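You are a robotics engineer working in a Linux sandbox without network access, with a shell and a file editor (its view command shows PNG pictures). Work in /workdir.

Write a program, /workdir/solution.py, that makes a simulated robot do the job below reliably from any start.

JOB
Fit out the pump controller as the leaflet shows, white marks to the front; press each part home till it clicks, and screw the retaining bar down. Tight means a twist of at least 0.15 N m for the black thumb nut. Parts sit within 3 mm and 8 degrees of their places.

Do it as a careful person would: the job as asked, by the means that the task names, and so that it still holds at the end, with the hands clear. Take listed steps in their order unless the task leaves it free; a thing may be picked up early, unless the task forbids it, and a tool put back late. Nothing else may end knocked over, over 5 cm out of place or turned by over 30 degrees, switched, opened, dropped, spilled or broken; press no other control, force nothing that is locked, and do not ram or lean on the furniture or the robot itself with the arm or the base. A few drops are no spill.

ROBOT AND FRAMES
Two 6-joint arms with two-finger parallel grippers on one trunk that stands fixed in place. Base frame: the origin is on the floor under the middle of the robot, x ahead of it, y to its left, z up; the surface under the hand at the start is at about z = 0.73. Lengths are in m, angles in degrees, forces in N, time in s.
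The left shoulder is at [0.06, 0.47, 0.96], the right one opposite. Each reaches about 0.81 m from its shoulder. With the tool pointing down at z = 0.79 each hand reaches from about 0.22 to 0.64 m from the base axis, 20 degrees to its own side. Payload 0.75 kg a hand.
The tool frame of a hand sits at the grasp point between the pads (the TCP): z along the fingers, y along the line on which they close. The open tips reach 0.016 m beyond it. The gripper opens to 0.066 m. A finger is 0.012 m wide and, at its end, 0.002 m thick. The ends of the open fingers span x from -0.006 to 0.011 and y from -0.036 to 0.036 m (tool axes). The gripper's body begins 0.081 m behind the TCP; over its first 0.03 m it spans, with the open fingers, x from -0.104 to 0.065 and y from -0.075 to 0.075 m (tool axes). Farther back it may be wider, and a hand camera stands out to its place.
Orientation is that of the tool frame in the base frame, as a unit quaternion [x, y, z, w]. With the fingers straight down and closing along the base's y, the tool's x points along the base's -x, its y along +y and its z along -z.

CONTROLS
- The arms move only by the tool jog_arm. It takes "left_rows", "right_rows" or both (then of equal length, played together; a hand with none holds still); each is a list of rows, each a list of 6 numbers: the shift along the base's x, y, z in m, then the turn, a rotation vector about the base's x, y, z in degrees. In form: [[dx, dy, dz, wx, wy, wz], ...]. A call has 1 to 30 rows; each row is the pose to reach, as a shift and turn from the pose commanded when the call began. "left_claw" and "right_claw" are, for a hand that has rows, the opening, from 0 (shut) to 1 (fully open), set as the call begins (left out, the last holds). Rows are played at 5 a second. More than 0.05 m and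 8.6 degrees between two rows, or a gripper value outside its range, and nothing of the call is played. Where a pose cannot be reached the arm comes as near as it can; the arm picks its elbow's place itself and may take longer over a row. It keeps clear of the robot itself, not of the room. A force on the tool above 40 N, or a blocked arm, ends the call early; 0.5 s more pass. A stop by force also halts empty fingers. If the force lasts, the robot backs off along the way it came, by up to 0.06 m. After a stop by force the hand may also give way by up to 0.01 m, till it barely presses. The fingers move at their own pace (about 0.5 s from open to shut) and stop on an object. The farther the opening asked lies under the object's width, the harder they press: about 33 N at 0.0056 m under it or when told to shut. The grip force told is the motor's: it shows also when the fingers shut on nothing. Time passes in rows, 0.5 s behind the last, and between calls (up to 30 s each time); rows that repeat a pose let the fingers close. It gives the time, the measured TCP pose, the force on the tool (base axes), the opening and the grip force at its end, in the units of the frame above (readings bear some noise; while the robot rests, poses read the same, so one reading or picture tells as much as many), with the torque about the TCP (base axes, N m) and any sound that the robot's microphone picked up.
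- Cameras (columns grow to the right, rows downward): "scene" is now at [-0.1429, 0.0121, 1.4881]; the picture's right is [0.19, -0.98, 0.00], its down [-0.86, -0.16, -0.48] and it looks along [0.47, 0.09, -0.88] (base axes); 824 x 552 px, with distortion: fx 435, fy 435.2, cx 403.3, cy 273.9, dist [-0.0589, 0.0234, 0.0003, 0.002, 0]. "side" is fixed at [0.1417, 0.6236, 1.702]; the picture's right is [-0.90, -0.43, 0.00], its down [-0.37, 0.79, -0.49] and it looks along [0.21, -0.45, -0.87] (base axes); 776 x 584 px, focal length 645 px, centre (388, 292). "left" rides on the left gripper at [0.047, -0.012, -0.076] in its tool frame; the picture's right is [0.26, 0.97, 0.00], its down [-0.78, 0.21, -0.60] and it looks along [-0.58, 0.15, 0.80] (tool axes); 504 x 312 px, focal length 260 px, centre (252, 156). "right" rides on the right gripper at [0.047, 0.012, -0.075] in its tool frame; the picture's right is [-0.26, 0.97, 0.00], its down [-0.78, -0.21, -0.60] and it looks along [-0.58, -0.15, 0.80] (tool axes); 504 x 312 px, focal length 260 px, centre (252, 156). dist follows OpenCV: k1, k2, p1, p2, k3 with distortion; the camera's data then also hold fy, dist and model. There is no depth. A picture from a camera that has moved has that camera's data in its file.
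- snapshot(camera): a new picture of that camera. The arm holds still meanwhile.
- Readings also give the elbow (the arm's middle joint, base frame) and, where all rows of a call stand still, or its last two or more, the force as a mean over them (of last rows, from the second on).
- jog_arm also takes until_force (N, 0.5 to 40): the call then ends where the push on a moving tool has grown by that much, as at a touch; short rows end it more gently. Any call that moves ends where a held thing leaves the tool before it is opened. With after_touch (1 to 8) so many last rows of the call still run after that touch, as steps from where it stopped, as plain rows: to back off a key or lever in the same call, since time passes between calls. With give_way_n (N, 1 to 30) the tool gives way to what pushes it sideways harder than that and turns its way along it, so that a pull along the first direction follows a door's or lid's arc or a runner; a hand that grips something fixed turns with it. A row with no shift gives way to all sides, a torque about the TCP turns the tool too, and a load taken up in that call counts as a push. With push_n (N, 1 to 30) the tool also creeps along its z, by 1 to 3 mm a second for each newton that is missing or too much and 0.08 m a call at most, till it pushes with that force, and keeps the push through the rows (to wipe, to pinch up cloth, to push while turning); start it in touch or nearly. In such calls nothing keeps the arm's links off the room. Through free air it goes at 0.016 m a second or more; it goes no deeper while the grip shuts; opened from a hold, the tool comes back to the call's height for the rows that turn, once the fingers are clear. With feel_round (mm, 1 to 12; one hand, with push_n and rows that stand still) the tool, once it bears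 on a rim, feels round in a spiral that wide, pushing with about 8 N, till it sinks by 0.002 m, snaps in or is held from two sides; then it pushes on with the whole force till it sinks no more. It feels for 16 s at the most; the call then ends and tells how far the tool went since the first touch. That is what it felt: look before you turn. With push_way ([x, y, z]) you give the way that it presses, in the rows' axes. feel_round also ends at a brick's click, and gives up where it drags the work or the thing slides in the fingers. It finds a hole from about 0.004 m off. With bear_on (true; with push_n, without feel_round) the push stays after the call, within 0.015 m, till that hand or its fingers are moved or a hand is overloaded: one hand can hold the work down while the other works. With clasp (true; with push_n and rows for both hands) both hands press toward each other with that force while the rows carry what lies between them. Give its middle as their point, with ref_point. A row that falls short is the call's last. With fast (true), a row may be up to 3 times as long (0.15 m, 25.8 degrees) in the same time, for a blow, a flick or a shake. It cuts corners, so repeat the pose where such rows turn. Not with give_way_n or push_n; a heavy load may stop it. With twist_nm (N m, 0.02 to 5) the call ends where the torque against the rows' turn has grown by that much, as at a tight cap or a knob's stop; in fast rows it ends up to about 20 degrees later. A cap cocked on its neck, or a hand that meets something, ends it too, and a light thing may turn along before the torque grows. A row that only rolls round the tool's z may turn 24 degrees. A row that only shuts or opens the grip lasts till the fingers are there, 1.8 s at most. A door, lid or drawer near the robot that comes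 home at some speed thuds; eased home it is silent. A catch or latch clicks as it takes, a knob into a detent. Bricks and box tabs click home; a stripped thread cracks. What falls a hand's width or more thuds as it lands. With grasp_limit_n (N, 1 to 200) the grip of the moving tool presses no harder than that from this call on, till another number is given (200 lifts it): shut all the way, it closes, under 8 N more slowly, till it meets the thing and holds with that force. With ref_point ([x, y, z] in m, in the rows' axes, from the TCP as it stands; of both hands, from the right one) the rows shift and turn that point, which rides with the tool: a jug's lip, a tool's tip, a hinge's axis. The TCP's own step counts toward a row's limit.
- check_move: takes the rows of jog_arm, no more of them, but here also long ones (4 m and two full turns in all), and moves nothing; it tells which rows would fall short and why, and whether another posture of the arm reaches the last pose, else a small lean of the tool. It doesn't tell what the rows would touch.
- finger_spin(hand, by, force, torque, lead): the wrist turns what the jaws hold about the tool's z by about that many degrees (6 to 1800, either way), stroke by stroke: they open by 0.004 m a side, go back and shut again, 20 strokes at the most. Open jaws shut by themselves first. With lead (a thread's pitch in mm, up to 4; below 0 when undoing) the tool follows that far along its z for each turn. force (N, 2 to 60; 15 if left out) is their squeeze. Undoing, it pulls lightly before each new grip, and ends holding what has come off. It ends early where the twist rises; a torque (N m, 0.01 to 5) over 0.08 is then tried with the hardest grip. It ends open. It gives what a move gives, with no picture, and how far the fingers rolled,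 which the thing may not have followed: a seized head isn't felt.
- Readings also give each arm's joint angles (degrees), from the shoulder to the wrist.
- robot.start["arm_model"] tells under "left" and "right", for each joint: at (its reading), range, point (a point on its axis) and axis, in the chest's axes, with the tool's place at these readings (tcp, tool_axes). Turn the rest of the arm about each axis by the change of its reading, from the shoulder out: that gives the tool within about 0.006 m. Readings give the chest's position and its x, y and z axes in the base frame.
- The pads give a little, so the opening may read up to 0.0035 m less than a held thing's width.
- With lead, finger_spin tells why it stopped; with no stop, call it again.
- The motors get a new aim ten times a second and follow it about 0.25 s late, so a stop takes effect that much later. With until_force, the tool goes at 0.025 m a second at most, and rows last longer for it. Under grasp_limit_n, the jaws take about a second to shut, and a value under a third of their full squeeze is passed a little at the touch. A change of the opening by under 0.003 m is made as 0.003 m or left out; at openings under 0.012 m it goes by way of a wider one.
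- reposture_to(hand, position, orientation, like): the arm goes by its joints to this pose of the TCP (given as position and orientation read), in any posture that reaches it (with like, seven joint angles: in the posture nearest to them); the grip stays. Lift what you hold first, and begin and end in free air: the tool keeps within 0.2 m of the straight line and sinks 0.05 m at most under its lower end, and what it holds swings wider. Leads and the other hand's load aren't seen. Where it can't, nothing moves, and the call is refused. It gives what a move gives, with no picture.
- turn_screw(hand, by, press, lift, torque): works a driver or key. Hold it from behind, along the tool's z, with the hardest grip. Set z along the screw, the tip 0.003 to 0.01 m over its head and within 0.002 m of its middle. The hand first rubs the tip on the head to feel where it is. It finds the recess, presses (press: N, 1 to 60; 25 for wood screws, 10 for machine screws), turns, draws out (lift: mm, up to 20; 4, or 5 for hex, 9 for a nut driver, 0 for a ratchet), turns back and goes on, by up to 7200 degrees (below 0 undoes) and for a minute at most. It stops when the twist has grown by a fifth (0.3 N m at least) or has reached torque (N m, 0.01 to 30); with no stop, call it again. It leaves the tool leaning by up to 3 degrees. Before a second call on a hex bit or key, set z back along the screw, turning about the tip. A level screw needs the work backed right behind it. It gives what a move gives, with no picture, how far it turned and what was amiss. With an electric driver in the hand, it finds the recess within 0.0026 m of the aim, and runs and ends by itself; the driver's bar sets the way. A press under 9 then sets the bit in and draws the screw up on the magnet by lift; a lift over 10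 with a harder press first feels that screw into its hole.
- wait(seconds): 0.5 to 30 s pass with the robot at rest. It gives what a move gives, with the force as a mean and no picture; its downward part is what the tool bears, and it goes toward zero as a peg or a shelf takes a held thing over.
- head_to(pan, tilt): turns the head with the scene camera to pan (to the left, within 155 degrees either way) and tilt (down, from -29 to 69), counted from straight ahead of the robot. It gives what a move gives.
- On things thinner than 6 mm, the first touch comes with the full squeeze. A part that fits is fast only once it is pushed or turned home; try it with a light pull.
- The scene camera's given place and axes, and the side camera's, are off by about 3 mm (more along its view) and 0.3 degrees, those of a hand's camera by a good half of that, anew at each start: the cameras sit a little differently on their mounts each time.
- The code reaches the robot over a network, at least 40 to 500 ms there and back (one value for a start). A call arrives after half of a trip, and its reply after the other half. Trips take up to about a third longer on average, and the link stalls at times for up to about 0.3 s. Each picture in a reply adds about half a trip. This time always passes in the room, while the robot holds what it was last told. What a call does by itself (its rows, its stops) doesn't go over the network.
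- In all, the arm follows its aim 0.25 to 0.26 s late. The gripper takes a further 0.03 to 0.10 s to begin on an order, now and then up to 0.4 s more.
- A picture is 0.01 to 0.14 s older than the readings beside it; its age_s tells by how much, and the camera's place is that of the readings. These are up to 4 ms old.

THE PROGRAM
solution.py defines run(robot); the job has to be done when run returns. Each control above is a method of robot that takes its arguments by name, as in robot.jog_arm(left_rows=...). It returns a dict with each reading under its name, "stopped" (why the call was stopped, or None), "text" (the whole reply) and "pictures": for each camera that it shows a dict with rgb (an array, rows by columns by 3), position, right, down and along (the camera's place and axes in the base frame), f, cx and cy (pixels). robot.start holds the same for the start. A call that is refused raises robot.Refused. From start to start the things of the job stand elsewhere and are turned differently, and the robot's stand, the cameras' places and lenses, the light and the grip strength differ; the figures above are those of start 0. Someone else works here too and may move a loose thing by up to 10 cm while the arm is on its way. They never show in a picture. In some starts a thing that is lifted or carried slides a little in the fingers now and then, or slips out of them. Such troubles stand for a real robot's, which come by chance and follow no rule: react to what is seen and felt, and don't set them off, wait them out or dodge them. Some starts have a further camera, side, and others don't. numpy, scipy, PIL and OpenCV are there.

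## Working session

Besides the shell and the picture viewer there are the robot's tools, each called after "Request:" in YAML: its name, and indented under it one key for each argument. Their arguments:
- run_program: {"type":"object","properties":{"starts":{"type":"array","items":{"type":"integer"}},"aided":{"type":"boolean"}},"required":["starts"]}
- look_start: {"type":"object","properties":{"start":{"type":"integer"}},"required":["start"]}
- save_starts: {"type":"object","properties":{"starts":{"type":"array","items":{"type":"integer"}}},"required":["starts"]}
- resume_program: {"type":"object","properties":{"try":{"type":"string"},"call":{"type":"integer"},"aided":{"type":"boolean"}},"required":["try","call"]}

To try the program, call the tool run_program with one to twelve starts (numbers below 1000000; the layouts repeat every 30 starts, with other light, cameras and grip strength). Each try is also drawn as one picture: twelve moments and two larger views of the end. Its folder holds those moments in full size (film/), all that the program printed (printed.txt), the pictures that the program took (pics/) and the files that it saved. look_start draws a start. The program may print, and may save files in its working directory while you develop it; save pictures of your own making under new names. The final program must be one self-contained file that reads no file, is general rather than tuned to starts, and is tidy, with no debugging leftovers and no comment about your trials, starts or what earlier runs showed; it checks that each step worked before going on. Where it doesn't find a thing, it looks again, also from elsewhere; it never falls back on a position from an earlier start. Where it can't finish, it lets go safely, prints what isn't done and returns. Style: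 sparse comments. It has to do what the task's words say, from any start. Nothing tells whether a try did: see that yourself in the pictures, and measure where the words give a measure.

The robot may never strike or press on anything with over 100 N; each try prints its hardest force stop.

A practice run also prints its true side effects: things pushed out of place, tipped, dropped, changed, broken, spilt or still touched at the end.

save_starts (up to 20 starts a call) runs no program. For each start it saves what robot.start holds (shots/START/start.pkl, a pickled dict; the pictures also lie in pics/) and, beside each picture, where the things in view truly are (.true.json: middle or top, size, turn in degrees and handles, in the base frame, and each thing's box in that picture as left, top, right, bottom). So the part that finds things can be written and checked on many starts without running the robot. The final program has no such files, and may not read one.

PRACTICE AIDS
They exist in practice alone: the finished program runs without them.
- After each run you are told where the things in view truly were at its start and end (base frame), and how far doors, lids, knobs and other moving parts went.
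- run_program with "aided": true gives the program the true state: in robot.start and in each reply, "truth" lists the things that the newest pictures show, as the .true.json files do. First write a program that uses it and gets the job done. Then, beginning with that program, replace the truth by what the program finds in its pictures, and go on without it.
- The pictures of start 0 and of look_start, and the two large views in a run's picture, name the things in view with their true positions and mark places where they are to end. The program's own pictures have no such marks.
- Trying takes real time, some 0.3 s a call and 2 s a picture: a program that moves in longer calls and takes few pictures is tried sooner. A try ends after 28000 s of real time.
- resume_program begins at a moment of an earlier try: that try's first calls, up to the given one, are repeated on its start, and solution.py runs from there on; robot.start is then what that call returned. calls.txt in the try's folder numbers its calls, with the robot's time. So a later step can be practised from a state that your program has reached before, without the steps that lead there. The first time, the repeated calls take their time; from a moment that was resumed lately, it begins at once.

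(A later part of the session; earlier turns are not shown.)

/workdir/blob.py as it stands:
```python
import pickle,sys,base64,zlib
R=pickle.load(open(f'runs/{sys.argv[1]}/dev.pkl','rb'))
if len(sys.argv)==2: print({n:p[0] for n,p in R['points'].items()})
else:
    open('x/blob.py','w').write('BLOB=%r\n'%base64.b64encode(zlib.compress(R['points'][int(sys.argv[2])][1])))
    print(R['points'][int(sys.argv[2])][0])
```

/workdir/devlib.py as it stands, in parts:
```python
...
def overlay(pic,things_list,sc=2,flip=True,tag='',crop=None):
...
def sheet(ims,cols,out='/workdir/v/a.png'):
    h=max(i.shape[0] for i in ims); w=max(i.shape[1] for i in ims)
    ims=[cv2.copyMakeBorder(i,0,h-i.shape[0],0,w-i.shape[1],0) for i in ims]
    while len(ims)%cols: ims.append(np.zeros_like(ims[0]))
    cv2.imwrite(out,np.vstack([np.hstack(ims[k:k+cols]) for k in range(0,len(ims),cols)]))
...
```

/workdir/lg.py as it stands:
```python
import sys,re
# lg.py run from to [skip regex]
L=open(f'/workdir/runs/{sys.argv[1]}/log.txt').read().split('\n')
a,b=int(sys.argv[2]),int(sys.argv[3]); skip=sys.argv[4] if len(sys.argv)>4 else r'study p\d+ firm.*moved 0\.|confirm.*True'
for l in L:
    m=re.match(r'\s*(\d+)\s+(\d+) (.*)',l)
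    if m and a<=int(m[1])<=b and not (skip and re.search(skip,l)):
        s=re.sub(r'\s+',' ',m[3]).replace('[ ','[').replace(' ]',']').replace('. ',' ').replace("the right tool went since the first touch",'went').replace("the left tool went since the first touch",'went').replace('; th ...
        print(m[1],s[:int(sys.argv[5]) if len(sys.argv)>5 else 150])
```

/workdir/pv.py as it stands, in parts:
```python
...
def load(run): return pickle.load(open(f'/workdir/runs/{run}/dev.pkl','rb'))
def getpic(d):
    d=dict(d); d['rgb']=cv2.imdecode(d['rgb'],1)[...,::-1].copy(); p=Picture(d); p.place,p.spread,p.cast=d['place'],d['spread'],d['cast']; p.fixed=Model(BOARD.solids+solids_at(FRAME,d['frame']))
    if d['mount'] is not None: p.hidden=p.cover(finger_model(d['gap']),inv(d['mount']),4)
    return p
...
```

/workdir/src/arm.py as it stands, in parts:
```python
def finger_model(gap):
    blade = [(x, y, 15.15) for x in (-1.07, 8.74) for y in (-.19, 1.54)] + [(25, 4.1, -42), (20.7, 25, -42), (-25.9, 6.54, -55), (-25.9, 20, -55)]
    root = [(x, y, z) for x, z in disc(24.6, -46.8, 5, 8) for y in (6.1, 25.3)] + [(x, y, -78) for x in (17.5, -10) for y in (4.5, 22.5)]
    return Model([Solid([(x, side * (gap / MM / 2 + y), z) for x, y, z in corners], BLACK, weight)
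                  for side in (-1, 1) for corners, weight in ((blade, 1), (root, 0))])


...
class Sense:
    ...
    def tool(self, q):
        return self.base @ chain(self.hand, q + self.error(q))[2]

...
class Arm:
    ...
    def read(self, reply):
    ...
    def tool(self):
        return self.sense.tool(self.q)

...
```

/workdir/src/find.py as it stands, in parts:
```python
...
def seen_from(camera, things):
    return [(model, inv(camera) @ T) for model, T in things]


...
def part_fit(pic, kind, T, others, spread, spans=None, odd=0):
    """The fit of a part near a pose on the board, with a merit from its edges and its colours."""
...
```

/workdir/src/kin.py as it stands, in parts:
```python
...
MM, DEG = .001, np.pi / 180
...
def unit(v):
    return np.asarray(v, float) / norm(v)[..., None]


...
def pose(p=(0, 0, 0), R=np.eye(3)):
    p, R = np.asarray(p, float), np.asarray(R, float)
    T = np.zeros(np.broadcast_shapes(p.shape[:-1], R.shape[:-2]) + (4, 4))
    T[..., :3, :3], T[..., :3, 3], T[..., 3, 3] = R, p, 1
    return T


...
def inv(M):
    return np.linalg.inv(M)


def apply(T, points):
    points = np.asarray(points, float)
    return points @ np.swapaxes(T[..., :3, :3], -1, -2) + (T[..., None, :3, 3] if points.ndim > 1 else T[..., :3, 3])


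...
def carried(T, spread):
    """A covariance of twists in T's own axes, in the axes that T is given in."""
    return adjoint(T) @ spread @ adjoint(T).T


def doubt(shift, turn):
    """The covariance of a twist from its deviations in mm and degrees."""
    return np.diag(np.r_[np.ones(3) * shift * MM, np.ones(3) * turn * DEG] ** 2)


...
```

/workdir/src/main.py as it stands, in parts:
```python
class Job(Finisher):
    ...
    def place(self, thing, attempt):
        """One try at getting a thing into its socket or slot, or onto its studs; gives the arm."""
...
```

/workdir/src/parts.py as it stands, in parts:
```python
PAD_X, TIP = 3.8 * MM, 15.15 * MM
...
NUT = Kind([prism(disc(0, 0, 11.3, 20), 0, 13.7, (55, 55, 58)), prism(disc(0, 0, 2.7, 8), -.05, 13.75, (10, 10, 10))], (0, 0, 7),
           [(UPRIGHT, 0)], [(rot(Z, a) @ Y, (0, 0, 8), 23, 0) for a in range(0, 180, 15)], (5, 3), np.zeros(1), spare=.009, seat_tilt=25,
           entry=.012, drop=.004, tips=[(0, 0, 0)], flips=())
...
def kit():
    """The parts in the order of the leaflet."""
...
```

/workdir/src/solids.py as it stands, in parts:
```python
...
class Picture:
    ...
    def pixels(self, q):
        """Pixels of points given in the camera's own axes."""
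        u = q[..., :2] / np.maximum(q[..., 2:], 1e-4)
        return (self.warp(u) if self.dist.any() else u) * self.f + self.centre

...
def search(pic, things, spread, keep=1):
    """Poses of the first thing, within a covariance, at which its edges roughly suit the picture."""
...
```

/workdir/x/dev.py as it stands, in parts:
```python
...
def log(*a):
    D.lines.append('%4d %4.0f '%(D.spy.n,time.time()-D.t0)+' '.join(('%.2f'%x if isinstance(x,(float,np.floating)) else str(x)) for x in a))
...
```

View /workdir/v/a.png

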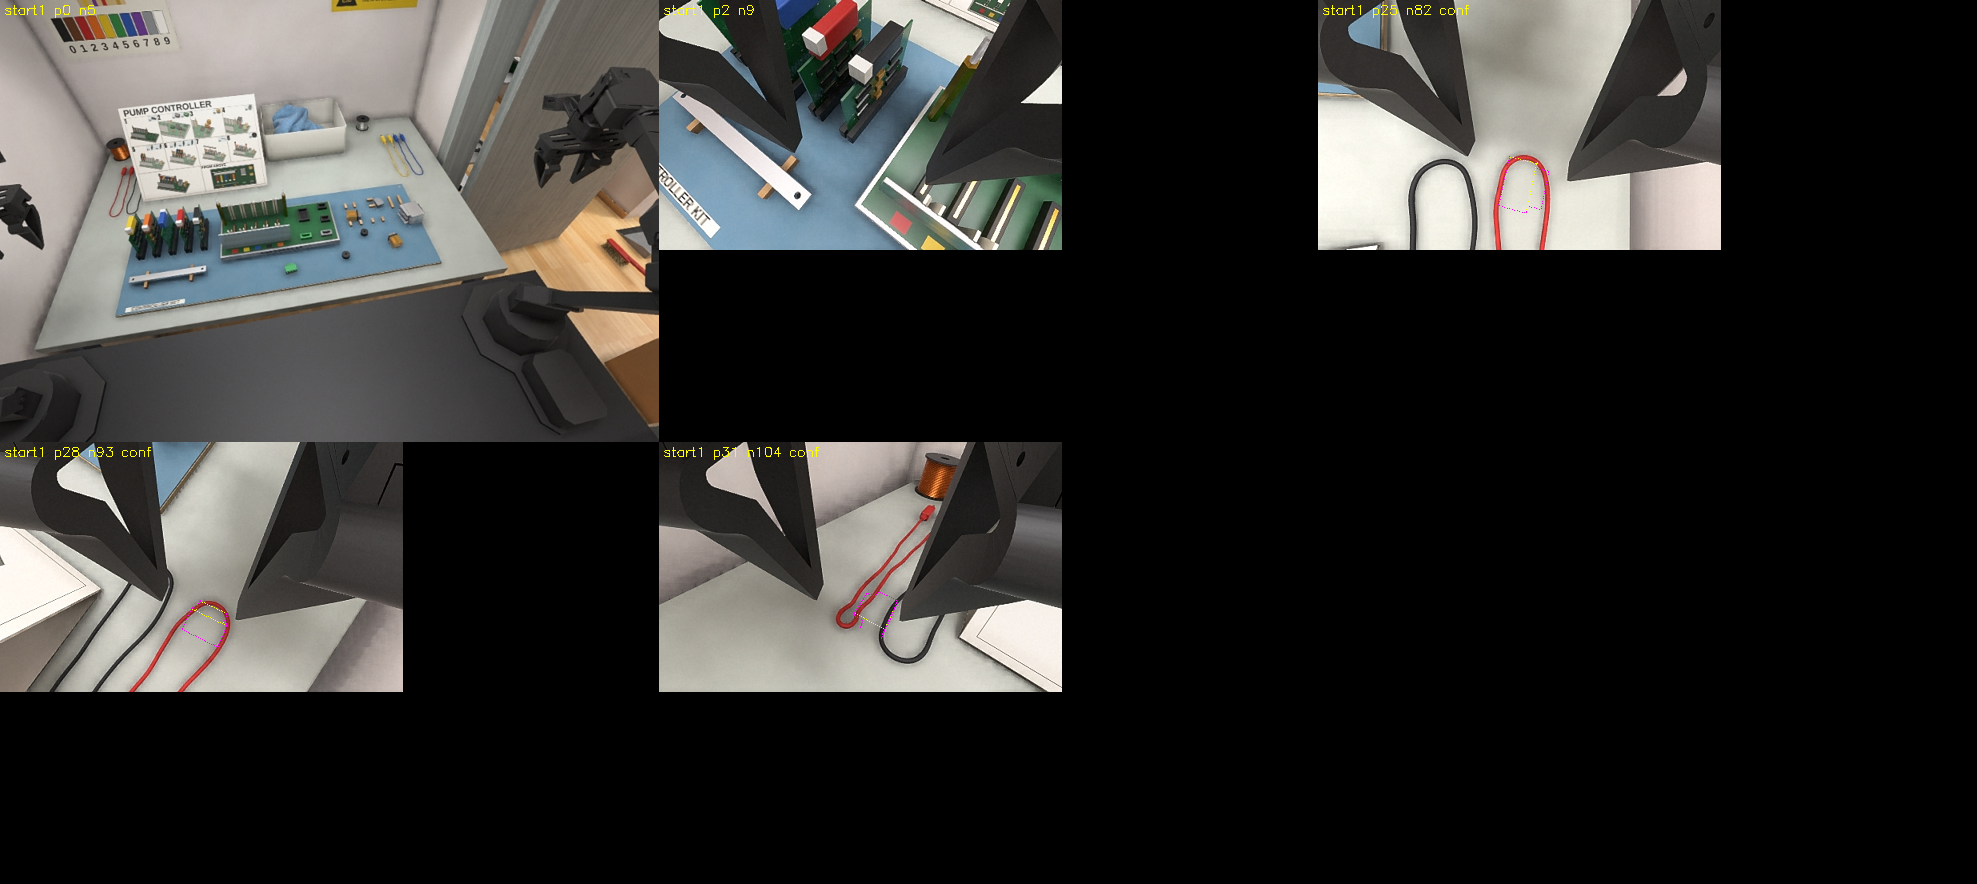

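```bash
cd /workdir && cat > t9.py <<'EOF'
import re,glob,collections,numpy as np,sys
C=collections.defaultdict(list)
for f in sorted(sum([glob.glob(f'runs/{r}_start*/log.txt') for r in sys.argv[1:]],[])):
    surveyed=False
    for l in open(f):
        surveyed|='surveyed' in l
        m=re.search(r'confirm p(\d+) (.*?) (True|False|ROUGH) (\S+) (\S+) (\S+) \[(.*?)\]',l)
        if m and not surveyed: C[m[2].split()[-1] if 'plug' not in m[2] else m[2]].append((float(m[4]),float(m[6]),m[3][0],f[5:].split('/')[0][2:].replace('_start','/'),m[1]))
for k,v in C.items():
    v.sort(); print(k,len(v),'median',v[len(v)//2][:2],v[:7])
EOF
python t9.py 032 034; python lg.py 034_start9 540 9999 'study p\d+ firm.*moved 0\.|bear|lined|feel' 150 | head -0; python blob.py 034_start9;  python blob.py 034_start14; python blob.py 034_start7
```

```text
relay 40 median (0.75, 1.0) [(0.54, 0.83, 'T', '4/12', '6'), (0.56, 0.81, 'T', '2/12', '6'), (0.6, 0.81, 'T', '2/14', '8'), (0.66, 0.93, 'T', '4/8', '3'), (0.69, 0.98, 'T', '2/3', '6'), (0.69, 0.99, 'T', '4/5', '8'), (0.69, 1.01, 'T', '2/3', '5')]
green plug 20 median (0.59, 1.01) [(0.41, 0.8, 'T', '4/8', '3'), (0.48, 0.84, 'T', '4/9', '3'), (0.48, 0.85, 'T', '2/4', '3'), (0.49, 0.9, 'T', '2/12', '3'), (0.51, 0.92, 'T', '4/12', '3'), (0.53, 0.88, 'T', '2/0', '3'), (0.54, 0.93, 'T', '2/10', '3')]
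grey plug 20 median (0.74, 1.21) [(0.32, 0.76, 'T', '4/1', '4'), (0.55, 0.8, 'T', '4/6', '4'), (0.59, 1.04, 'T', '4/8', '4'), (0.67, 1.1, 'T', '2/3', '4'), (0.7, 1.18, 'T', '4/7', '4'), (0.71, 1.14, 'T', '4/3', '4'), (0.72, 1.06, 'T', '2/0', '4')]
module 20 median (0.69, 1.01) [(0.44, 0.84, 'T', '4/9', '7'), (0.46, 0.8, 'T', '4/3', '7'), (0.48, 0.79, 'T', '2/3', '7'), (0.48, 0.85, 'T', '2/4', '7'), (0.49, 0.86, 'T', '2/9', '7'), (0.54, 0.91, 'T', '4/8', '6'), (0.62, 0.97, 'T', '4/5', '9')]
nut 44 median (0.68, 1.06) [(0.15, 0.16, 'F', '4/8', '12'), (0.44, 0.55, 'F', '4/5', '7'), (0.5, 0.67, 'F', '4/8', '8'), (0.59, 0.81, 'T', '4/5', '10'), (0.62, 0.89, 'T', '4/11', '8'), (0.63, 0.88, 'T', '4/7', '8'), (0.64, 0.79, 'T', '2/9', '8')]
{23: 'surveyed', 51: 'over green plug', 72: 'released', 73: 'done green plug', 99: 'over grey plug', 115: 'released', 116: 'done grey plug', 139: 'over rear relay', 156: 'released', 157: 'done rear relay', 166: 'over front relay', 190: 'released', 191: 'done front relay', 216: 'over supply module', 239: 'released', 240: 'done supply module', 258: 'over red card', 281: 'released', 282: 'done red card', 294: 'over yellow card', 310: 'released', 311: 'done yellow card', 326: 'over blue card', 881: 'end'}
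{26: 'surveyed', 57: 'over green plug', 79: 'released', 80: 'done green plug', 107: 'over grey plug', 134: 'released', 135: 'done grey plug', 160: 'over rear relay', 182: 'released', 183: 'done rear relay', 208: 'over front relay', 230: 'released', 231: 'done front relay', 257: 'over supply module', 278: 'released', 279: 'done supply module', 291: 'over red card', 447: 'over red card', 467: 'released', 506: 'done red card', 522: 'over yellow card', 541: 'released', 579: 'done yellow card', 1026: 'end'}
{21: 'surveyed', 51: 'over green plug', 75: 'released', 91: 'done green plug', 117: 'over grey plug', 136: 'released', 179: 'done grey plug', 219: 'over rear relay', 243: 'released', 244: 'done rear relay', 269: 'over front relay', 291: 'released', 292: 'done front relay', 302: 'over supply module', 325: 'released', 326: 'done supply module', 343: 'over red card', 358: 'released', 359: 'done red card', 370: 'over yellow card', 383: 'released', 384: 'done yellow card', 396: 'over blue card', 417: 'released', 418: 'done blue card', 429: 'over black card', 443: 'released', 444: 'done black card', 455: 'over orange card', 469: 'released', 470: 'done orange card', 483: 'over retaining bar', 498: 'released', 499: 'done retaining bar', 527: 'over left thumb nut', 544: 'released', 621: 'done left thumb nut', 632: 'over right thumb nut', 651: 'over right thumb nut', 668: 'released', 1179: 'end'}Exception ignored on flushing sys.stdout:
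BrokenPipeError: [Errno 32] Broken pipe
```

```bash
cd /workdir && echo 9; python lg.py 034_start9 311 400 'lined' 170 | head -48; echo 14; python lg.py 034_start14 279 350 'lined' 170 | head -50
```

```text
9
311  frame 0.59 1830 1.80 [0.5 -0.6 0.1] 0.31
311  rise p89 yellow card 0 0.67 [-0 -0.1 -0.4 -0.4 -0 0.3]
311 ## point done yellow card
313  confirm p90 blue card True 0.61 0.48 0.83 [26.7 312.1 58.2] up [-0.01 0.03 1.]
313 plan blue card 0 0.88 L w14 c0.0 2>0(seat)
315  confirm p91 blue card True 0.44 0.61 0.74 [26.6 311.4 58.3] up [-0.01 0.03 1.]
321  study p92 LOOSE 0.15 0.67 0.39 moved 14.44 [3.8 -3.6 -11.9 -2 -2.4 -0.7] gap 13.0 
321 picked True 13.00 32.70
321 plan blue card 0 0.48 L w14 c0.0 -1>3(seat)
324  study p93 LOOSE 0.33 10.83 0.57 moved 9.09 [-2.5 1 -7.2 1 0.9 0.2] gap 12.8 [-5.4 2.8 63.1 1.3 1.1 0.9]
324 plan blue card 0 0.42 L w14 c0.0 -1>2(seat)
326  study p94 firm 0.55 0.31 0.56 moved 0.65 gap 12.8 [-1.8 1.5 70.2 0.7 0.2 -0.1]
326 ## point over blue card
328  study p95 firm 0.54 0.15 0.54 moved 0.32 gap 12.8 [2.4 -2.2 66.4 -0.4 -5.2 -0.1]
330 stopped stopped (left hand): the held thing left the tool
335  confirm p98 blue card False 0.45 0.33 0.49 [12.9 92.6 29.2] up [-0 1 0.07]
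337  confirm p99 blue card False 0.15 0.16 0.21 [42.1 55 44.7] up [0.08 0.99 -0.09]
341  confirm p101 blue card False 0.44 0.32 0.50 [27 94.1 29.3] up [0 1 0.07]
352  confirm p105 blue card False 0.27 0.11 0.29 [18.7 50.4 43.3] up [-0.07 -1 0.02]
359  confirm p107 blue card False 0.32 0.27 0.38 [-2.6 84.4 44.8] up [-0.24 0.97 0.05]
362  confirm p108 blue card False 0.30 0.09 0.18 [23.7 -43.1 29.2] up [0 -1 0.06]
376  confirm p112 blue card False 0.19 0.02 0.13 [-105.1 196.6 16.9] up [-0.04 0.99 0.14]
381  confirm p114 blue card False 0.22 0.11 0.20 [17 14.2 44.2] up [0.05 -1 0.09]
393  confirm p118 blue card False 0.36 0.21 0.31 [-0.1 51.4 29.3] up [-0 -1 0.07]
14
279  frame 0.60 1746 0.22 [0.5 -0.2 -0.1] 0.47
279  rise p76 supply module 0 0.58 [-0 0.1 -0.5 -0.1 -0.1 -0.]
279 ## point done supply module
282  frame 0 0 0.00 [0.5 -0.2 -0.1] 0.47
282  confirm p77 red card True 0.71 0.37 0.89 [24.3 262.4 57.9] up [-0 0.04 1.]
282 plan red card 0 0.52 L w14 c0.0 2>0(seat)
284  frame 0.59 690 0.68 [0.2 -0.2 -0.1] 0.30
284  confirm p78 red card True 0.75 0.52 1.01 [24.4 263 57.7] up [0 0.05 1.]
289  study p79 LOOSE 0.23 5.79 0.74 moved 18.82 [0.1 -0.6 -17.8 -0.5 0.3 -1.2] gap 13.0 
289 picked True 13.00 33.40
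289 plan red card 0 0.20 L w14 c0.0 -1>1(seat)
291  study p80 firm 0.76 0.52 0.76 moved 0.73 gap 13.0 [-0 0.3 71.4 0.2 -0.5 0.]
291 ## point over red card
292 stopped stopped in row 3 (left hand): the held thing left the tool
313  confirm p89 red card False 0.43 0.12 0.40 [-9.3 83.3 47.] up [0.16 -0.99 -0.02]
315  confirm p90 red card False 0.39 0.15 0.42 [-3.5 6.1 42.2] up [-0.08 1 -0.01]
318  frame 0.45 1041 10.89 [0.5 -9.5 5.2] 0.66
318  confirm p91 red card False 0.33 0.05 0.25 [-49.5 240.5 5.1] up [-0 1 0.07]
320  frame 0.55 2022 3.29 [1.2 -9.3 5.6] 0.34
320  confirm p92 red card False 0.45 0.16 0.42 [-11.1 100.5 28.8] up [-0 1 0.07]
328  confirm p95 red card False 0.59 0.08 0.35 [14.3 141.1 5.1] up [-0 1 0.07]
331  look p96 False 0.40 2934 0.35
336  confirm p98 red card False 0.27 0.13 0.32 [26.8 264 58.1] up [0 0.01 1.]
339  look p99 False 0.39 2646 0.56
346 stopped stopped in row 11 (left hand): the arm was blocked (hand on something outside)
347 stopped stopped in row 5 (left hand): the arm was blocked (hand on something outside)
```

```bash
cd /workdir && python lg.py 034_start14 346 470 'lined' 150 | head -40; grep -h "study.*moved \([3-9]\|[1-9][0-9]\)\." runs/034_start*/log.txt | awk '{$1="";$2="";print}' | cut -c1-100 | sed 's/  */ /g' | head -50; python pv.py 3 -0.9 0 034_start14 79 80 81 82 92 99
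```

```text
346 stopped stopped in row 11 (left hand): the arm was blocked (hand on something outside)
347 stopped stopped in row 5 (left hand): the arm was blocked (hand on something outside)
351  frame 0 0 0.00 [1.2 -9.3 5.6] 6.01
351  look p102 False 0.34 657 17.70
354  frame 0 0 0.00 [1.2 -9.3 5.6] 6.01
354  look p103 False 0.32 546 17.74
357  frame 0.18 2805 11.63 [1.2 -9.3 5.6] 6.01
357  look p104 False 0.08 2775 0.11
360  frame 0.13 2436 6.57 [1.2 -9.3 5.6] 6.01
360  look p105 False 0.08 2694 0.74
363  frame 0 0 0.00 [1.2 -9.3 5.6] 6.01
363  look p106 False 0.13 486 0.13
366  frame 0.07 2136 3.81 [1.2 -9.3 5.6] 6.01
366  look p107 False 0.04 2238 1.62
370  frame 0.04 699 0.30 [1.2 -9.3 5.6] 6.01
370  look p108 False 0.08 1512 9.40
373  frame 0 0 0.00 [1.2 -9.3 5.6] 6.01
373  look p109 False 0.18 870 17.75
376  frame 0 0 0.00 [1.2 -9.3 5.6] 6.01
376  look p110 False 0.10 888 26.73
379  frame 0 0 0.00 [1.2 -9.3 5.6] 6.01
379  look p111 False 0.04 582 2.34
382  frame 0 0 0.00 [1.2 -9.3 5.6] 6.01
382  look p112 False 0.20 426 6.75
385  frame 0 0 0.00 [1.2 -9.3 5.6] 6.01
385  look p113 False 0.04 450 2.22
386 BACK OFF the red card was not found
388  frame 0.27 1221 4.72 [1.2 -9.3 5.6] 16.16
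391  frame 0.44 1029 5.41 [-5.9 20.5 0.] 1.39
392  frame 0.44 1050 0.33 [-6.3 20.7 -0.1] 1.30
392  look p116 False 0.29 1917 0.37
392  confirm p116 red card False 0.33 0.14 0.32 [13.7 153.3 26.7] up [-0 1 0.06]
394  frame 0.40 567 0.19 [-6.3 20.7 -0.1] 6.14
394  look p117 False 0.23 1830 0.39
394  confirm p117 red card False 0.41 0.18 0.23 [20.6 206.2 5.2] up [-0 1 0.07]
396  frame 0 0 0.00 [-6.3 20.7 -0.1] 6.14
396  confirm p118 red card False 0.27 0.01 0.27 [96.8 251.9 18.5] up [-0.06 0.93 0.36]
401  frame 0.46 2199 0.02 [-6.4 21.5 -0.1] 0.99
402  frame 0.46 2145 0.02 [-6.3 21.6 -0.] 0.99
402  look p120 False 0.34 2811 0.06
 study p23 LOOSE 0.18 0.64 0.40 moved 5.90 [-0. 3. -5.3 -0.5 -0.3 0.5] gap 16.0 [ -5.3 -4.4 34.9 17
 study p117 LOOSE 0.48 4.36 0.53 moved 4.01 [ 0.7 -2.4 0.7 -1.4 -0.5 -0.2] gap 12.9
 study p118 LOOSE 0.54 6.57 0.59 moved 5.00 [ 1.8 1.5 -0.2 0.9 -1.2 0.2] gap 12.9 [ 4.4 2.5 72.6 1.
 study p129 LOOSE 0.45 3.24 0.51 moved 5.84 [ 4.8 -0.8 1.7 -0.6 -2.2 0.2] gap 12.9 [ 6.9 -1.5 66.6 
 study p130 LOOSE 0.53 0.17 0.62 moved 6.22 [-4.9 0.1 -1. 0.2 2.7 -0.4] gap 12.9 [-1. 0.3 65.2 0.2 
 study p42 LOOSE 0.55 5.21 0.69 moved 4.27 [-0.7 0.3 -3.4 0.3 -0.3 -0.5] gap 26.8 [-0.3 2.3 20.2 0.
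 study p92 firm 0.56 7.41 0.59 moved 3.31 gap 13.0
 study p106 LOOSE 0.29 0.94 0.61 moved 8.39 [-3.4 -1. -6.3 -1. 2. 1.1] gap 13.0 [-2.2 -1.5 58.9 -0.
 study p107 firm 0.58 8.56 0.60 moved 3.42 gap 13.0 [ 1.2 0.5 71.9 0.7 -0.2 1.4]
 study p123 LOOSE 0.57 0.49 0.62 moved 7.02 [-0.8 1.5 -3.3 1.7 -1.7 -0.5] gap 17.6
 study p129 LOOSE 0.74 4.53 0.78 moved 4.67 [ 0.4 -1.8 1.6 -0.4 0.5 0.1] gap 17.2 [-1. 2.2 16.3 -0.
 study p79 LOOSE 0.23 5.79 0.74 moved 18.82 [ 0.1 -0.6 -17.8 -0.5 0.3 -1.2] gap 13.0
 study p151 LOOSE 0.42 1.60 0.64 moved 3.31 [ 1.9 -1.1 -2.1 -1. 0.2 0. ] gap 13.0
 study p11 LOOSE 0.46 12.29 0.57 moved 4.44 [-1.7 0.3 0.7 0.2 3. 0.2] gap 29.8
 study p76 LOOSE 0.27 6.57 0.64 moved 4.64 [-0.8 2.3 -1.3 -0.6 0.5 0.8] gap 57.4
 study p80 LOOSE 0.20 1.48 0.48 moved 20.87 [ -0.1 -11.5 -17.2 0.2 0.6 0.1] gap 57.4
 study p82 LOOSE 0.53 0.13 0.59 moved 12.79 [ 0.1 -0. -5.8 -9.5 -0.2 0.2] gap 57.4 [ 0.3 -1.3 4.4 -
 study p84 LOOSE 0.55 0.09 0.61 moved 11.02 [-0.1 8.3 4.5 6.7 0. -0.1] gap 57.4 [-4. 15.2 16. 6.9 0
 study p86 LOOSE 0.23 3.58 0.65 moved 17.62 [ 0.1 12.7 6.2 15.6 0.1 0.7] gap 57.5 [-0. 9.2 7.5 16.4
 study p130 LOOSE 0.57 5.47 0.71 moved 3.58 [-0.8 -0.1 -2.8 -0.3 0.8 0.1] gap 13.0 [ 0.5 0.4 -1.2 0
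 study p145 LOOSE 0.54 0.38 0.61 moved 7.48 [-0.7 0.3 -3.3 2. -1.8 -0.5] gap 17.6
 study p147 LOOSE 0.80 0.27 0.85 moved 6.71 [ 0.8 -3.5 3.3 -0.9 0.1 0.3] gap 17.2 [ 0. -4.9 26.3 -1
 study p11 LOOSE 0.68 0.34 0.77 moved 3.42 [-1.6 0.2 -0.6 0. -4. -0.4] gap 29.9
 study p162 LOOSE 0.31 0.81 0.64 moved 6.31 [ 5.2 -6.7 -5.2 -0.9 0.1 -0.4] gap 21.6
 study p33 LOOSE 0.50 0.18 0.57 moved 20.64 [-12.7 -0.1 -5.8 -0. -19.3 -0.4] gap 29.7
 study p34 LOOSE 0.55 3.48 0.62 moved 5.95 [-3.8 0.1 -0.4 0.2 -3. -0.4] gap 29.7
 study p35 LOOSE 0.37 0.92 0.46 moved 3.13 [ 2.1 -0. -0.3 0. -2.8 0.2] gap 29.7
 study p43 LOOSE 0.32 5.68 0.73 moved 4.24 [ 1.4 -0.3 -2.5 0.5 6.4 -0.3] gap 30.0
 study p73 LOOSE 0.53 4.34 0.62 moved 4.51 [-2.6 -0. -0.9 -0.2 2.5 0.8] gap 26.7
 study p125 LOOSE 0.53 10.73 0.69 moved 6.08 [-1.3 -0.2 -4.9 -0.7 1.1 0. ] gap 12.9
 study p145 LOOSE 0.59 0.18 0.69 moved 6.47 [-0. 0.4 0.1 -3.4 0.5 1. ] gap 17.2 [ 0.1 -0.5 38.4 -3.
 study p92 LOOSE 0.15 0.67 0.39 moved 14.44 [ 3.8 -3.6 -11.9 -2. -2.4 -0.7] gap 13.0
 study p93 LOOSE 0.33 10.83 0.57 moved 9.09 [-2.5 1. -7.2 1. 0.9 0.2] gap 12.8 [-5.4 2.8 63.1 1.3 1
```

View /workdir/v/a.png

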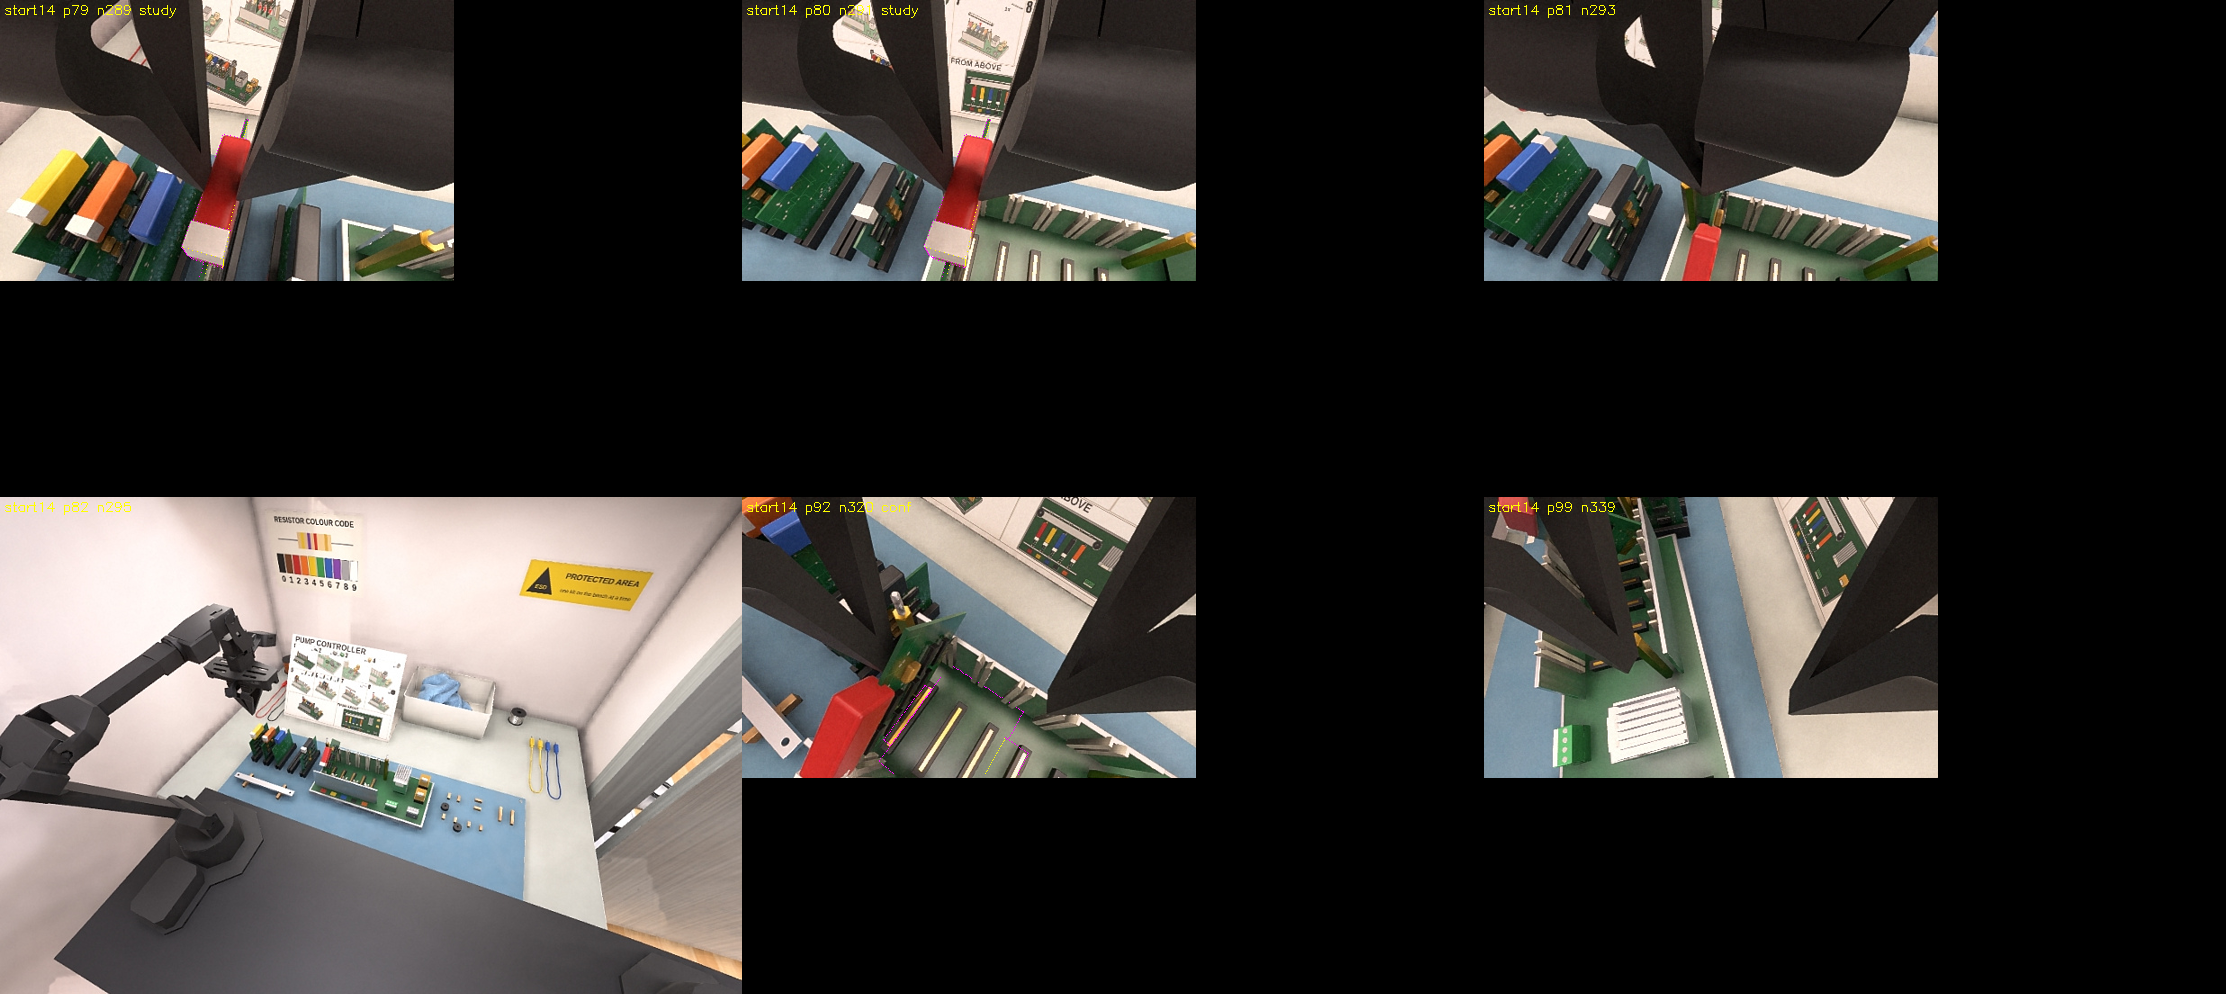

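```bash
cd /workdir && grep -c "left the tool" runs/032_start*/log.txt runs/034_start*/log.txt | tr '\n' ' '; echo; python lg.py 034_start7 621 720 'lined' 170 | head -48; python pv.py 3 -1.6 420 034_start7 161-166
```

```text
runs/032_start0/log.txt:5 runs/032_start1/log.txt:1 runs/032_start10/log.txt:3 runs/032_start12/log.txt:0 runs/032_start14/log.txt:3 runs/032_start3/log.txt:0 runs/032_start4/log.txt:6 runs/032_start9/log.txt:0 runs/034_start1/log.txt:0 runs/034_start10/log.txt:0 runs/034_start11/log.txt:0 runs/034_start12/log.txt:0 runs/034_start14/log.txt:1 runs/034_start2/log.txt:0 runs/034_start3/log.txt:0 runs/034_start5/log.txt:0 runs/034_start6/log.txt:0 runs/034_start7/log.txt:0 runs/034_start8/log.txt:0 runs/034_start9/log.txt:1 
621 ## point done left thumb nut
621 plan right thumb nut 0 5.16 L w23 c0.0 30>25(seat)
624  frame 0.82 171 0.17 [1.1 -0.8 0.2] 2.05
624  confirm p161 right thumb nut True 0.65 0.72 1.01 [-64 -249.3 7.1] up [0.04 -0.06 1.]
630  frame 0 0 0.00 [1.1 -0.8 0.2] 2.05
630  study p162 LOOSE 0.31 0.81 0.64 moved 6.31 [5.2 -6.7 -5.2 -0.9 0.1 -0.4] gap 21.6 
630 picked True 21.60 32.70
630 plan right thumb nut 0 1.54 L w23 c0.0 -1>24(seat)
632  frame 0.69 1344 1.15 [0.9 -0.2 -0.4] 0.40
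632  study p163 LOOSE 0.55 4.13 0.76 moved 1.75 [2.6 -3.2 -2.6 0.6 -0.4 0.9] gap 21.6 [0.4 1.2 28.2 1.6 0 1.6]
632 ## point over right thumb nut
634  study p164 LOOSE 0.64 1.50 0.77 moved 0.42 [1.9 -2.7 -2.1 -0.5 -0.4 0.6] gap 21.6 [-0.4 1.3 11.8 -0 -0.1 0.9]
637  study p165 LOOSE 0.63 2.71 0.76 moved 0.25 [1.5 -2.3 -1.9 -0.4 -0.4 0.5] gap 21.6 [-0.6 0 17.1 -0.3 -0.3 0.7]
640  study p166 LOOSE 0.65 2.46 0.77 moved 0.15 [1.4 -2.3 -1.8 -0.2 -0.2 0.5] gap 21.6 [0.9 -0.8 16.1 -0.1 -0.2 0.7]
643  study p167 LOOSE 0.63 2.19 0.76 moved 0.12 [1.4 -2.3 -1.8 -0.4 -0.2 0.5] gap 21.4 [-0.2 0.5 15.5 0.2 -0.2 0.5]
647  frame 0.67 1245 0.15 [1 -0.3 -0.4] 0.54
647  study p168 LOOSE 0.62 1.39 0.75 moved 0.19 [1.6 -2.6 -2 -0.7 -0.5 0.5] gap 21.4 [1.2 -1.9 9.3 -0.9 -1.2 0.4]
647  IN False [1.2 -1.9 9.3 -0.9 -1.2 0.4] 9.27
649  frame 0.70 1311 0.28 [0.9 -0.1 -0.4] 0.27
649  study p169 LOOSE 0.62 1.47 0.73 moved 0.28 [1.6 -2.7 -2.1 -0.6 -0.4 0.5] gap 21.4 [1.8 -1.6 22.3 -0.8 -1.6 1.1]
649 plan right thumb nut 0 3.54 L w23 c0.0 -1>25(seat)
651  study p170 LOOSE 0.63 2.29 0.75 moved 0.22 [1.3 -2.2 -1.7 0 -0.2 0.5] gap 21.4 [-1.1 -0.3 28.4 0.4 -0 0.6]
651 ## point over right thumb nut
653  study p171 LOOSE 0.64 1.87 0.75 moved 0.12 [1.3 -2.2 -1.7 -0.4 -0.3 0.4] gap 21.4 [-0.9 -1.4 14.5 0 -0.2 0.6]
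656  study p172 LOOSE 0.65 1.66 0.76 moved 0.12 [1.3 -2.3 -1.7 -0.4 -0.4 0.4] gap 21.4 [-0.1 -0.8 16.2 -0.1 -0.6 0.1]
659  study p173 LOOSE 0.63 1.65 0.75 moved 0.29 [1.3 -2 -1.6 0.1 -0.6 0.4] gap 21.4 [-0.6 -0.5 16.3 0.3 -0.6 0.5]
661  study p174 LOOSE 0.64 1.49 0.74 moved 0.21 [1.3 -2.1 -1.6 -0.3 -0.5 0.5] gap 21.4 [-0.6 -0.2 15.3 0.1 -0.7 0.3]
665  frame 0.61 1146 0.18 [1.2 -0 -0.5] 0.29
665  study p175 LOOSE 0.63 1.43 0.74 moved 0.23 [1.3 -2.4 -1.8 -0.6 -0.1 0.6] gap 21.4 [0.2 -1.6 9 -0.7 -0.1 0.7]
665  IN True [0.2 -1.6 9 -0.7 -0.1 0.7] 8.98
668 ## point released
668 stroke left 0.00 120.00 -204.00
669  rise p176 right thumb nut None 0.13 [-0.1 -0 1.8 -0 -0 -0.]
671  rise p177 right thumb nut None 0.28 [-0 -0 9.4 0.1 -0.1 0.]
673  rise p178 right thumb nut None 0.28 [-0.1 0.2 -1.6 -0.4 -0.2 0.]
673  confirm p178 right thumb nut False 0.36 0.17 0.41 [36 -33.4 133.8] up [-0.01 -0.01 1.]
689  confirm p184 right thumb nut False 0.39 0.45 0.51 [69.6 220 7.] up [0 0 1.]
691  confirm p185 right thumb nut False 0 0 -0.00 [-19.4 99.6 45.6] up [0.01 0.07 1.]
697  confirm p187 right thumb nut False 0.29 0.17 0.33 [-46.8 99.6 31.2] up [-0 -0 1.]
716  confirm p193 right thumb nut False 0.37 0.46 0.51 [68.5 310 7.] up [0 0 1.]
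718  confirm p194 right thumb nut False 0.39 0.60 0.59 [68.6 354.9 7.] up [0 0 1.]
720  confirm p195 right thumb nut False 0.26 0.29 0.36 [-20.6 311.2 7.] up [0 -0 1.]
```

View /workdir/v/a.png

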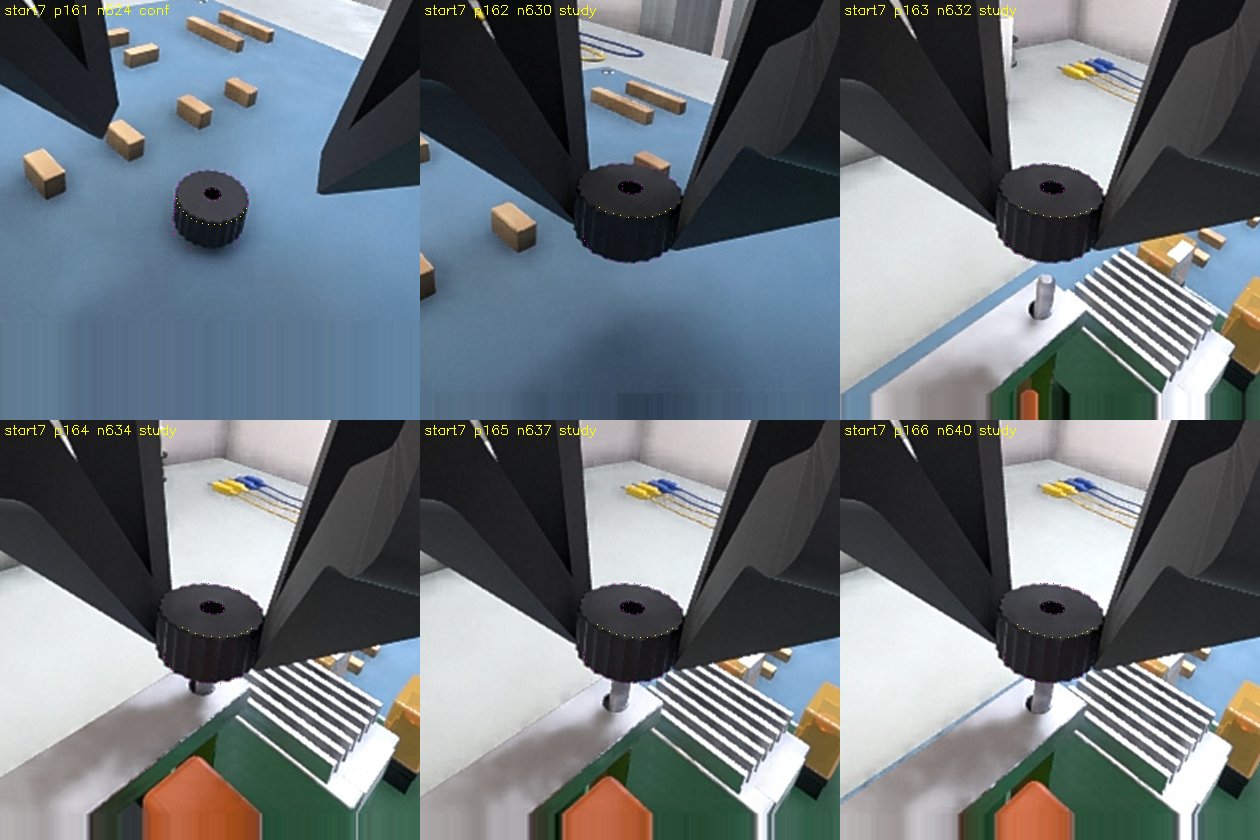

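```bash
cd /workdir && cat > t.py <<'EOF'
from pv import *
K=kit()
for s in 2,5,7,8,10,11,12:
    R=load(f'034_start{s}'); L=open(f'runs/034_start{s}/log.txt').read().split('\n')
    for i in 11,12:
        out=[]
        for k,d in enumerate(R['pics']):
            if 'study' in d['tag'] and d['show'][-1][0]==i:
                p=getpic(d); T=d['show'][-1][1]; tool=p.place@inv(d['mount']); g=inv(tool)@T
                others=[(p.fixed,pose())]+[(K[j].kind.model,S) for j,S in enumerate(d['poses']) if S is not None and j!=i]
                f=part_fit(p,NUT,T,others,carried(inv(g)@pose([PAD_X,0,.01]),doubt([4,.5,4],[2,9,2])))
                f=part_fit(p,NUT,f.on_board,others,carried(inv(g)@pose([PAD_X,0,.01]),doubt([4,2,4],[2,9,2])),(3,2))
                c=apply(inv(tool)@f.on_board,NUT.centre)/MM
                out.append(np.r_[c,(f.on_board-K[i].seat)[2,3]/MM,f.score,d['gap']/MM,np.arccos(-tool[2,2])/DEG])
        print(s,i,len(out),*[np.round(o,1) for o in (out[0],out[-1])])
EOF
python t.py; grep -h "IN .*" runs/034_start{2,5,7,8,10,11,12}/log.txt | awk '{print $NF}' | grep -v ']' | tr '\n' ' '
```

```text
2 11 7 [  1.6  -0.9  13.8 -95.2   0.8  22.    0.5] [ 2.3  0.6 15.4  1.8  0.7 21.6  2.9]
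2 12 7 [  3.    0.1  11.  -93.2   0.7  22.   15. ] [ 3.1 -0.1 11.2  4.5  0.6 22.  17.6]
5 11 4 [  2.4  -0.1  10.5 -87.9   0.7  21.   31.2] [ 1.5  0.1 11.7  5.2  0.7 20.8 25.5]
5 12 4 [  1.2   0.3  12.8 -94.    0.8  20.8  10.3] [ 1.1  0.4 12.8  3.2  0.8 20.8 10.6]
7 11 9 [  1.9  -0.4  13.5 -94.8   0.8  22.1   0.3] [ 3.1  0.8 12.5  2.4  0.7 21.9  3.2]
7 12 14 [ -1.2   1.6  20.8 -97.7   0.7  21.6  29.3] [-1.3  1.9 21.4  6.2  0.7 21.4 26.3]
8 11 8 [  0.3  -1.2  15.3 -97.6   0.7  22.4   0.4] [ 2.9  0.6 11.9  2.3  0.7 22.1  2.2]
8 12 6 [  2.4   0.4  11.5 -96.7   0.8  21.5   9.7] [ 2.3  0.2 11.7  3.   0.7 21.1 12.9]
10 11 7 [  2.5   0.2  11.8 -93.6   0.8  22.   45.7] [ 2.6  0.1 11.1  4.5  0.7 22.  44. ]
10 12 7 [  4.1   0.2  11.6 -94.3   0.8  22.4  10. ] [ 5.   0.5 10.2  5.   0.6 22.4 11.8]
11 11 9 [  2.1  -0.4  12.  -94.7   0.7  22.1   0.1] [ 2.5  0.5 12.1  2.1  0.7 21.8  3. ]
11 12 14 [  3.5   0.3   8.5 -90.7   0.7  21.3  20. ] [ 2.6 -0.2 10.2  5.2  0.7 20.8 21.6]
12 11 6 [ -0.   -0.9  13.9 -96.3   0.7  22.4   0.4] [ 2.7  0.4 12.6  3.1  0.7 21.6  3.2]
12 12 7 [  3.4  -0.   11.7 -92.    0.5  21.2  14.8] [ 2.8 -0.3 11.9  5.2  0.6 20.8 22.5]
6.80 5.48 5.32 20.69 6.20 5.53 4.62 6.46 3.26 9.27 8.98 5.88 2.79 4.49 6.65 4.62 4.28 4.61 4.56 9.77 4.41 17.80 18.38 18.06 18.69 6.40 4.55 4.87 
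```

```bash
cd /workdir && python pv.py 3 -1.6 420 034_start7 168 174-178
```

```text
(no output)
```

View /workdir/v/a.png

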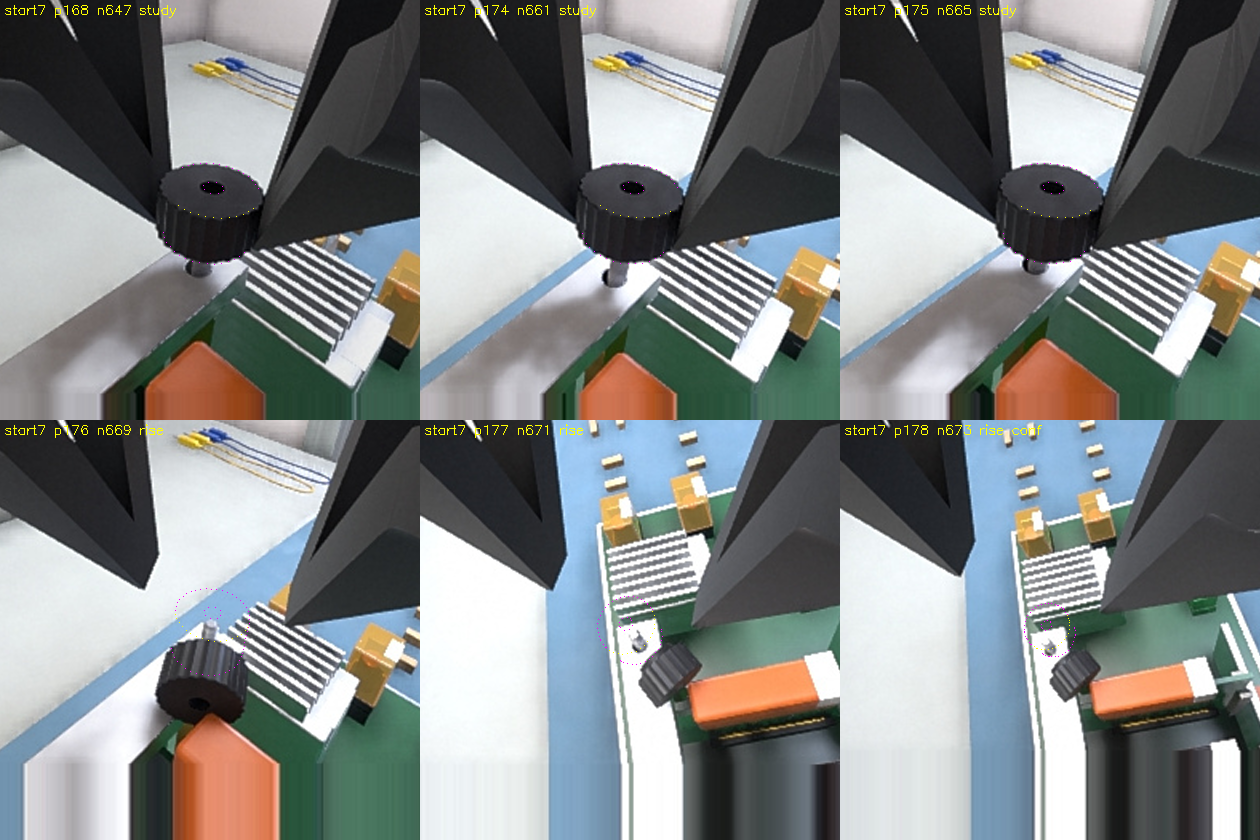

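```bash
cd /workdir && cat > t.py <<'EOF'
from pv import *
K=kit(); ims=[]
for s,k in (7,175),(7,162),(2,None),(10,None):
    R=load(f'034_start{s}')
    if k is None: k=[k for k,d in enumerate(R['pics']) if 'study' in d['tag'] and d['show'][-1][0]==12][1]
    d=R['pics'][k]; p=getpic(d); T=d['show'][-1][1]; tool=p.place@inv(d['mount']); c=apply(T,NUT.centre); sight=unit(c-p.place[:3,3])
    print(s,k,apply(inv(tool),c)/MM,d['mount'][:3,3]/MM,p.f,d['cam'],d['gap'])
    p.hidden[:]=False
    ims.append(overlay(p,[seen_from(p.place,[(NUT.model,T)]),seen_from(p.place,[(finger_model(d['gap']),tool)])],sc=5,crop=(p.pixels(apply(inv(p.place),c)),560),tag=f'{s} p{k}'))
sheet(ims,2)
EOF
python t.py
```

```text
7 175 [-1.055  1.757 20.824] [ 45.953 -11.97  -71.957] [260.5 260.5] left 0.0214
7 162 [-0.479  1.255 19.332] [ 45.967 -11.956 -71.941] [260.5 260.5] left 0.0216
2 167 [ 2.422  0.29  12.224] [ 46.174 -12.886 -75.571] [260.5 260.5] left 0.022
10 184 [ 3.87   0.208 12.324] [ 47.097  11.27  -74.355] [260.5 260.5] right 0.0224
```

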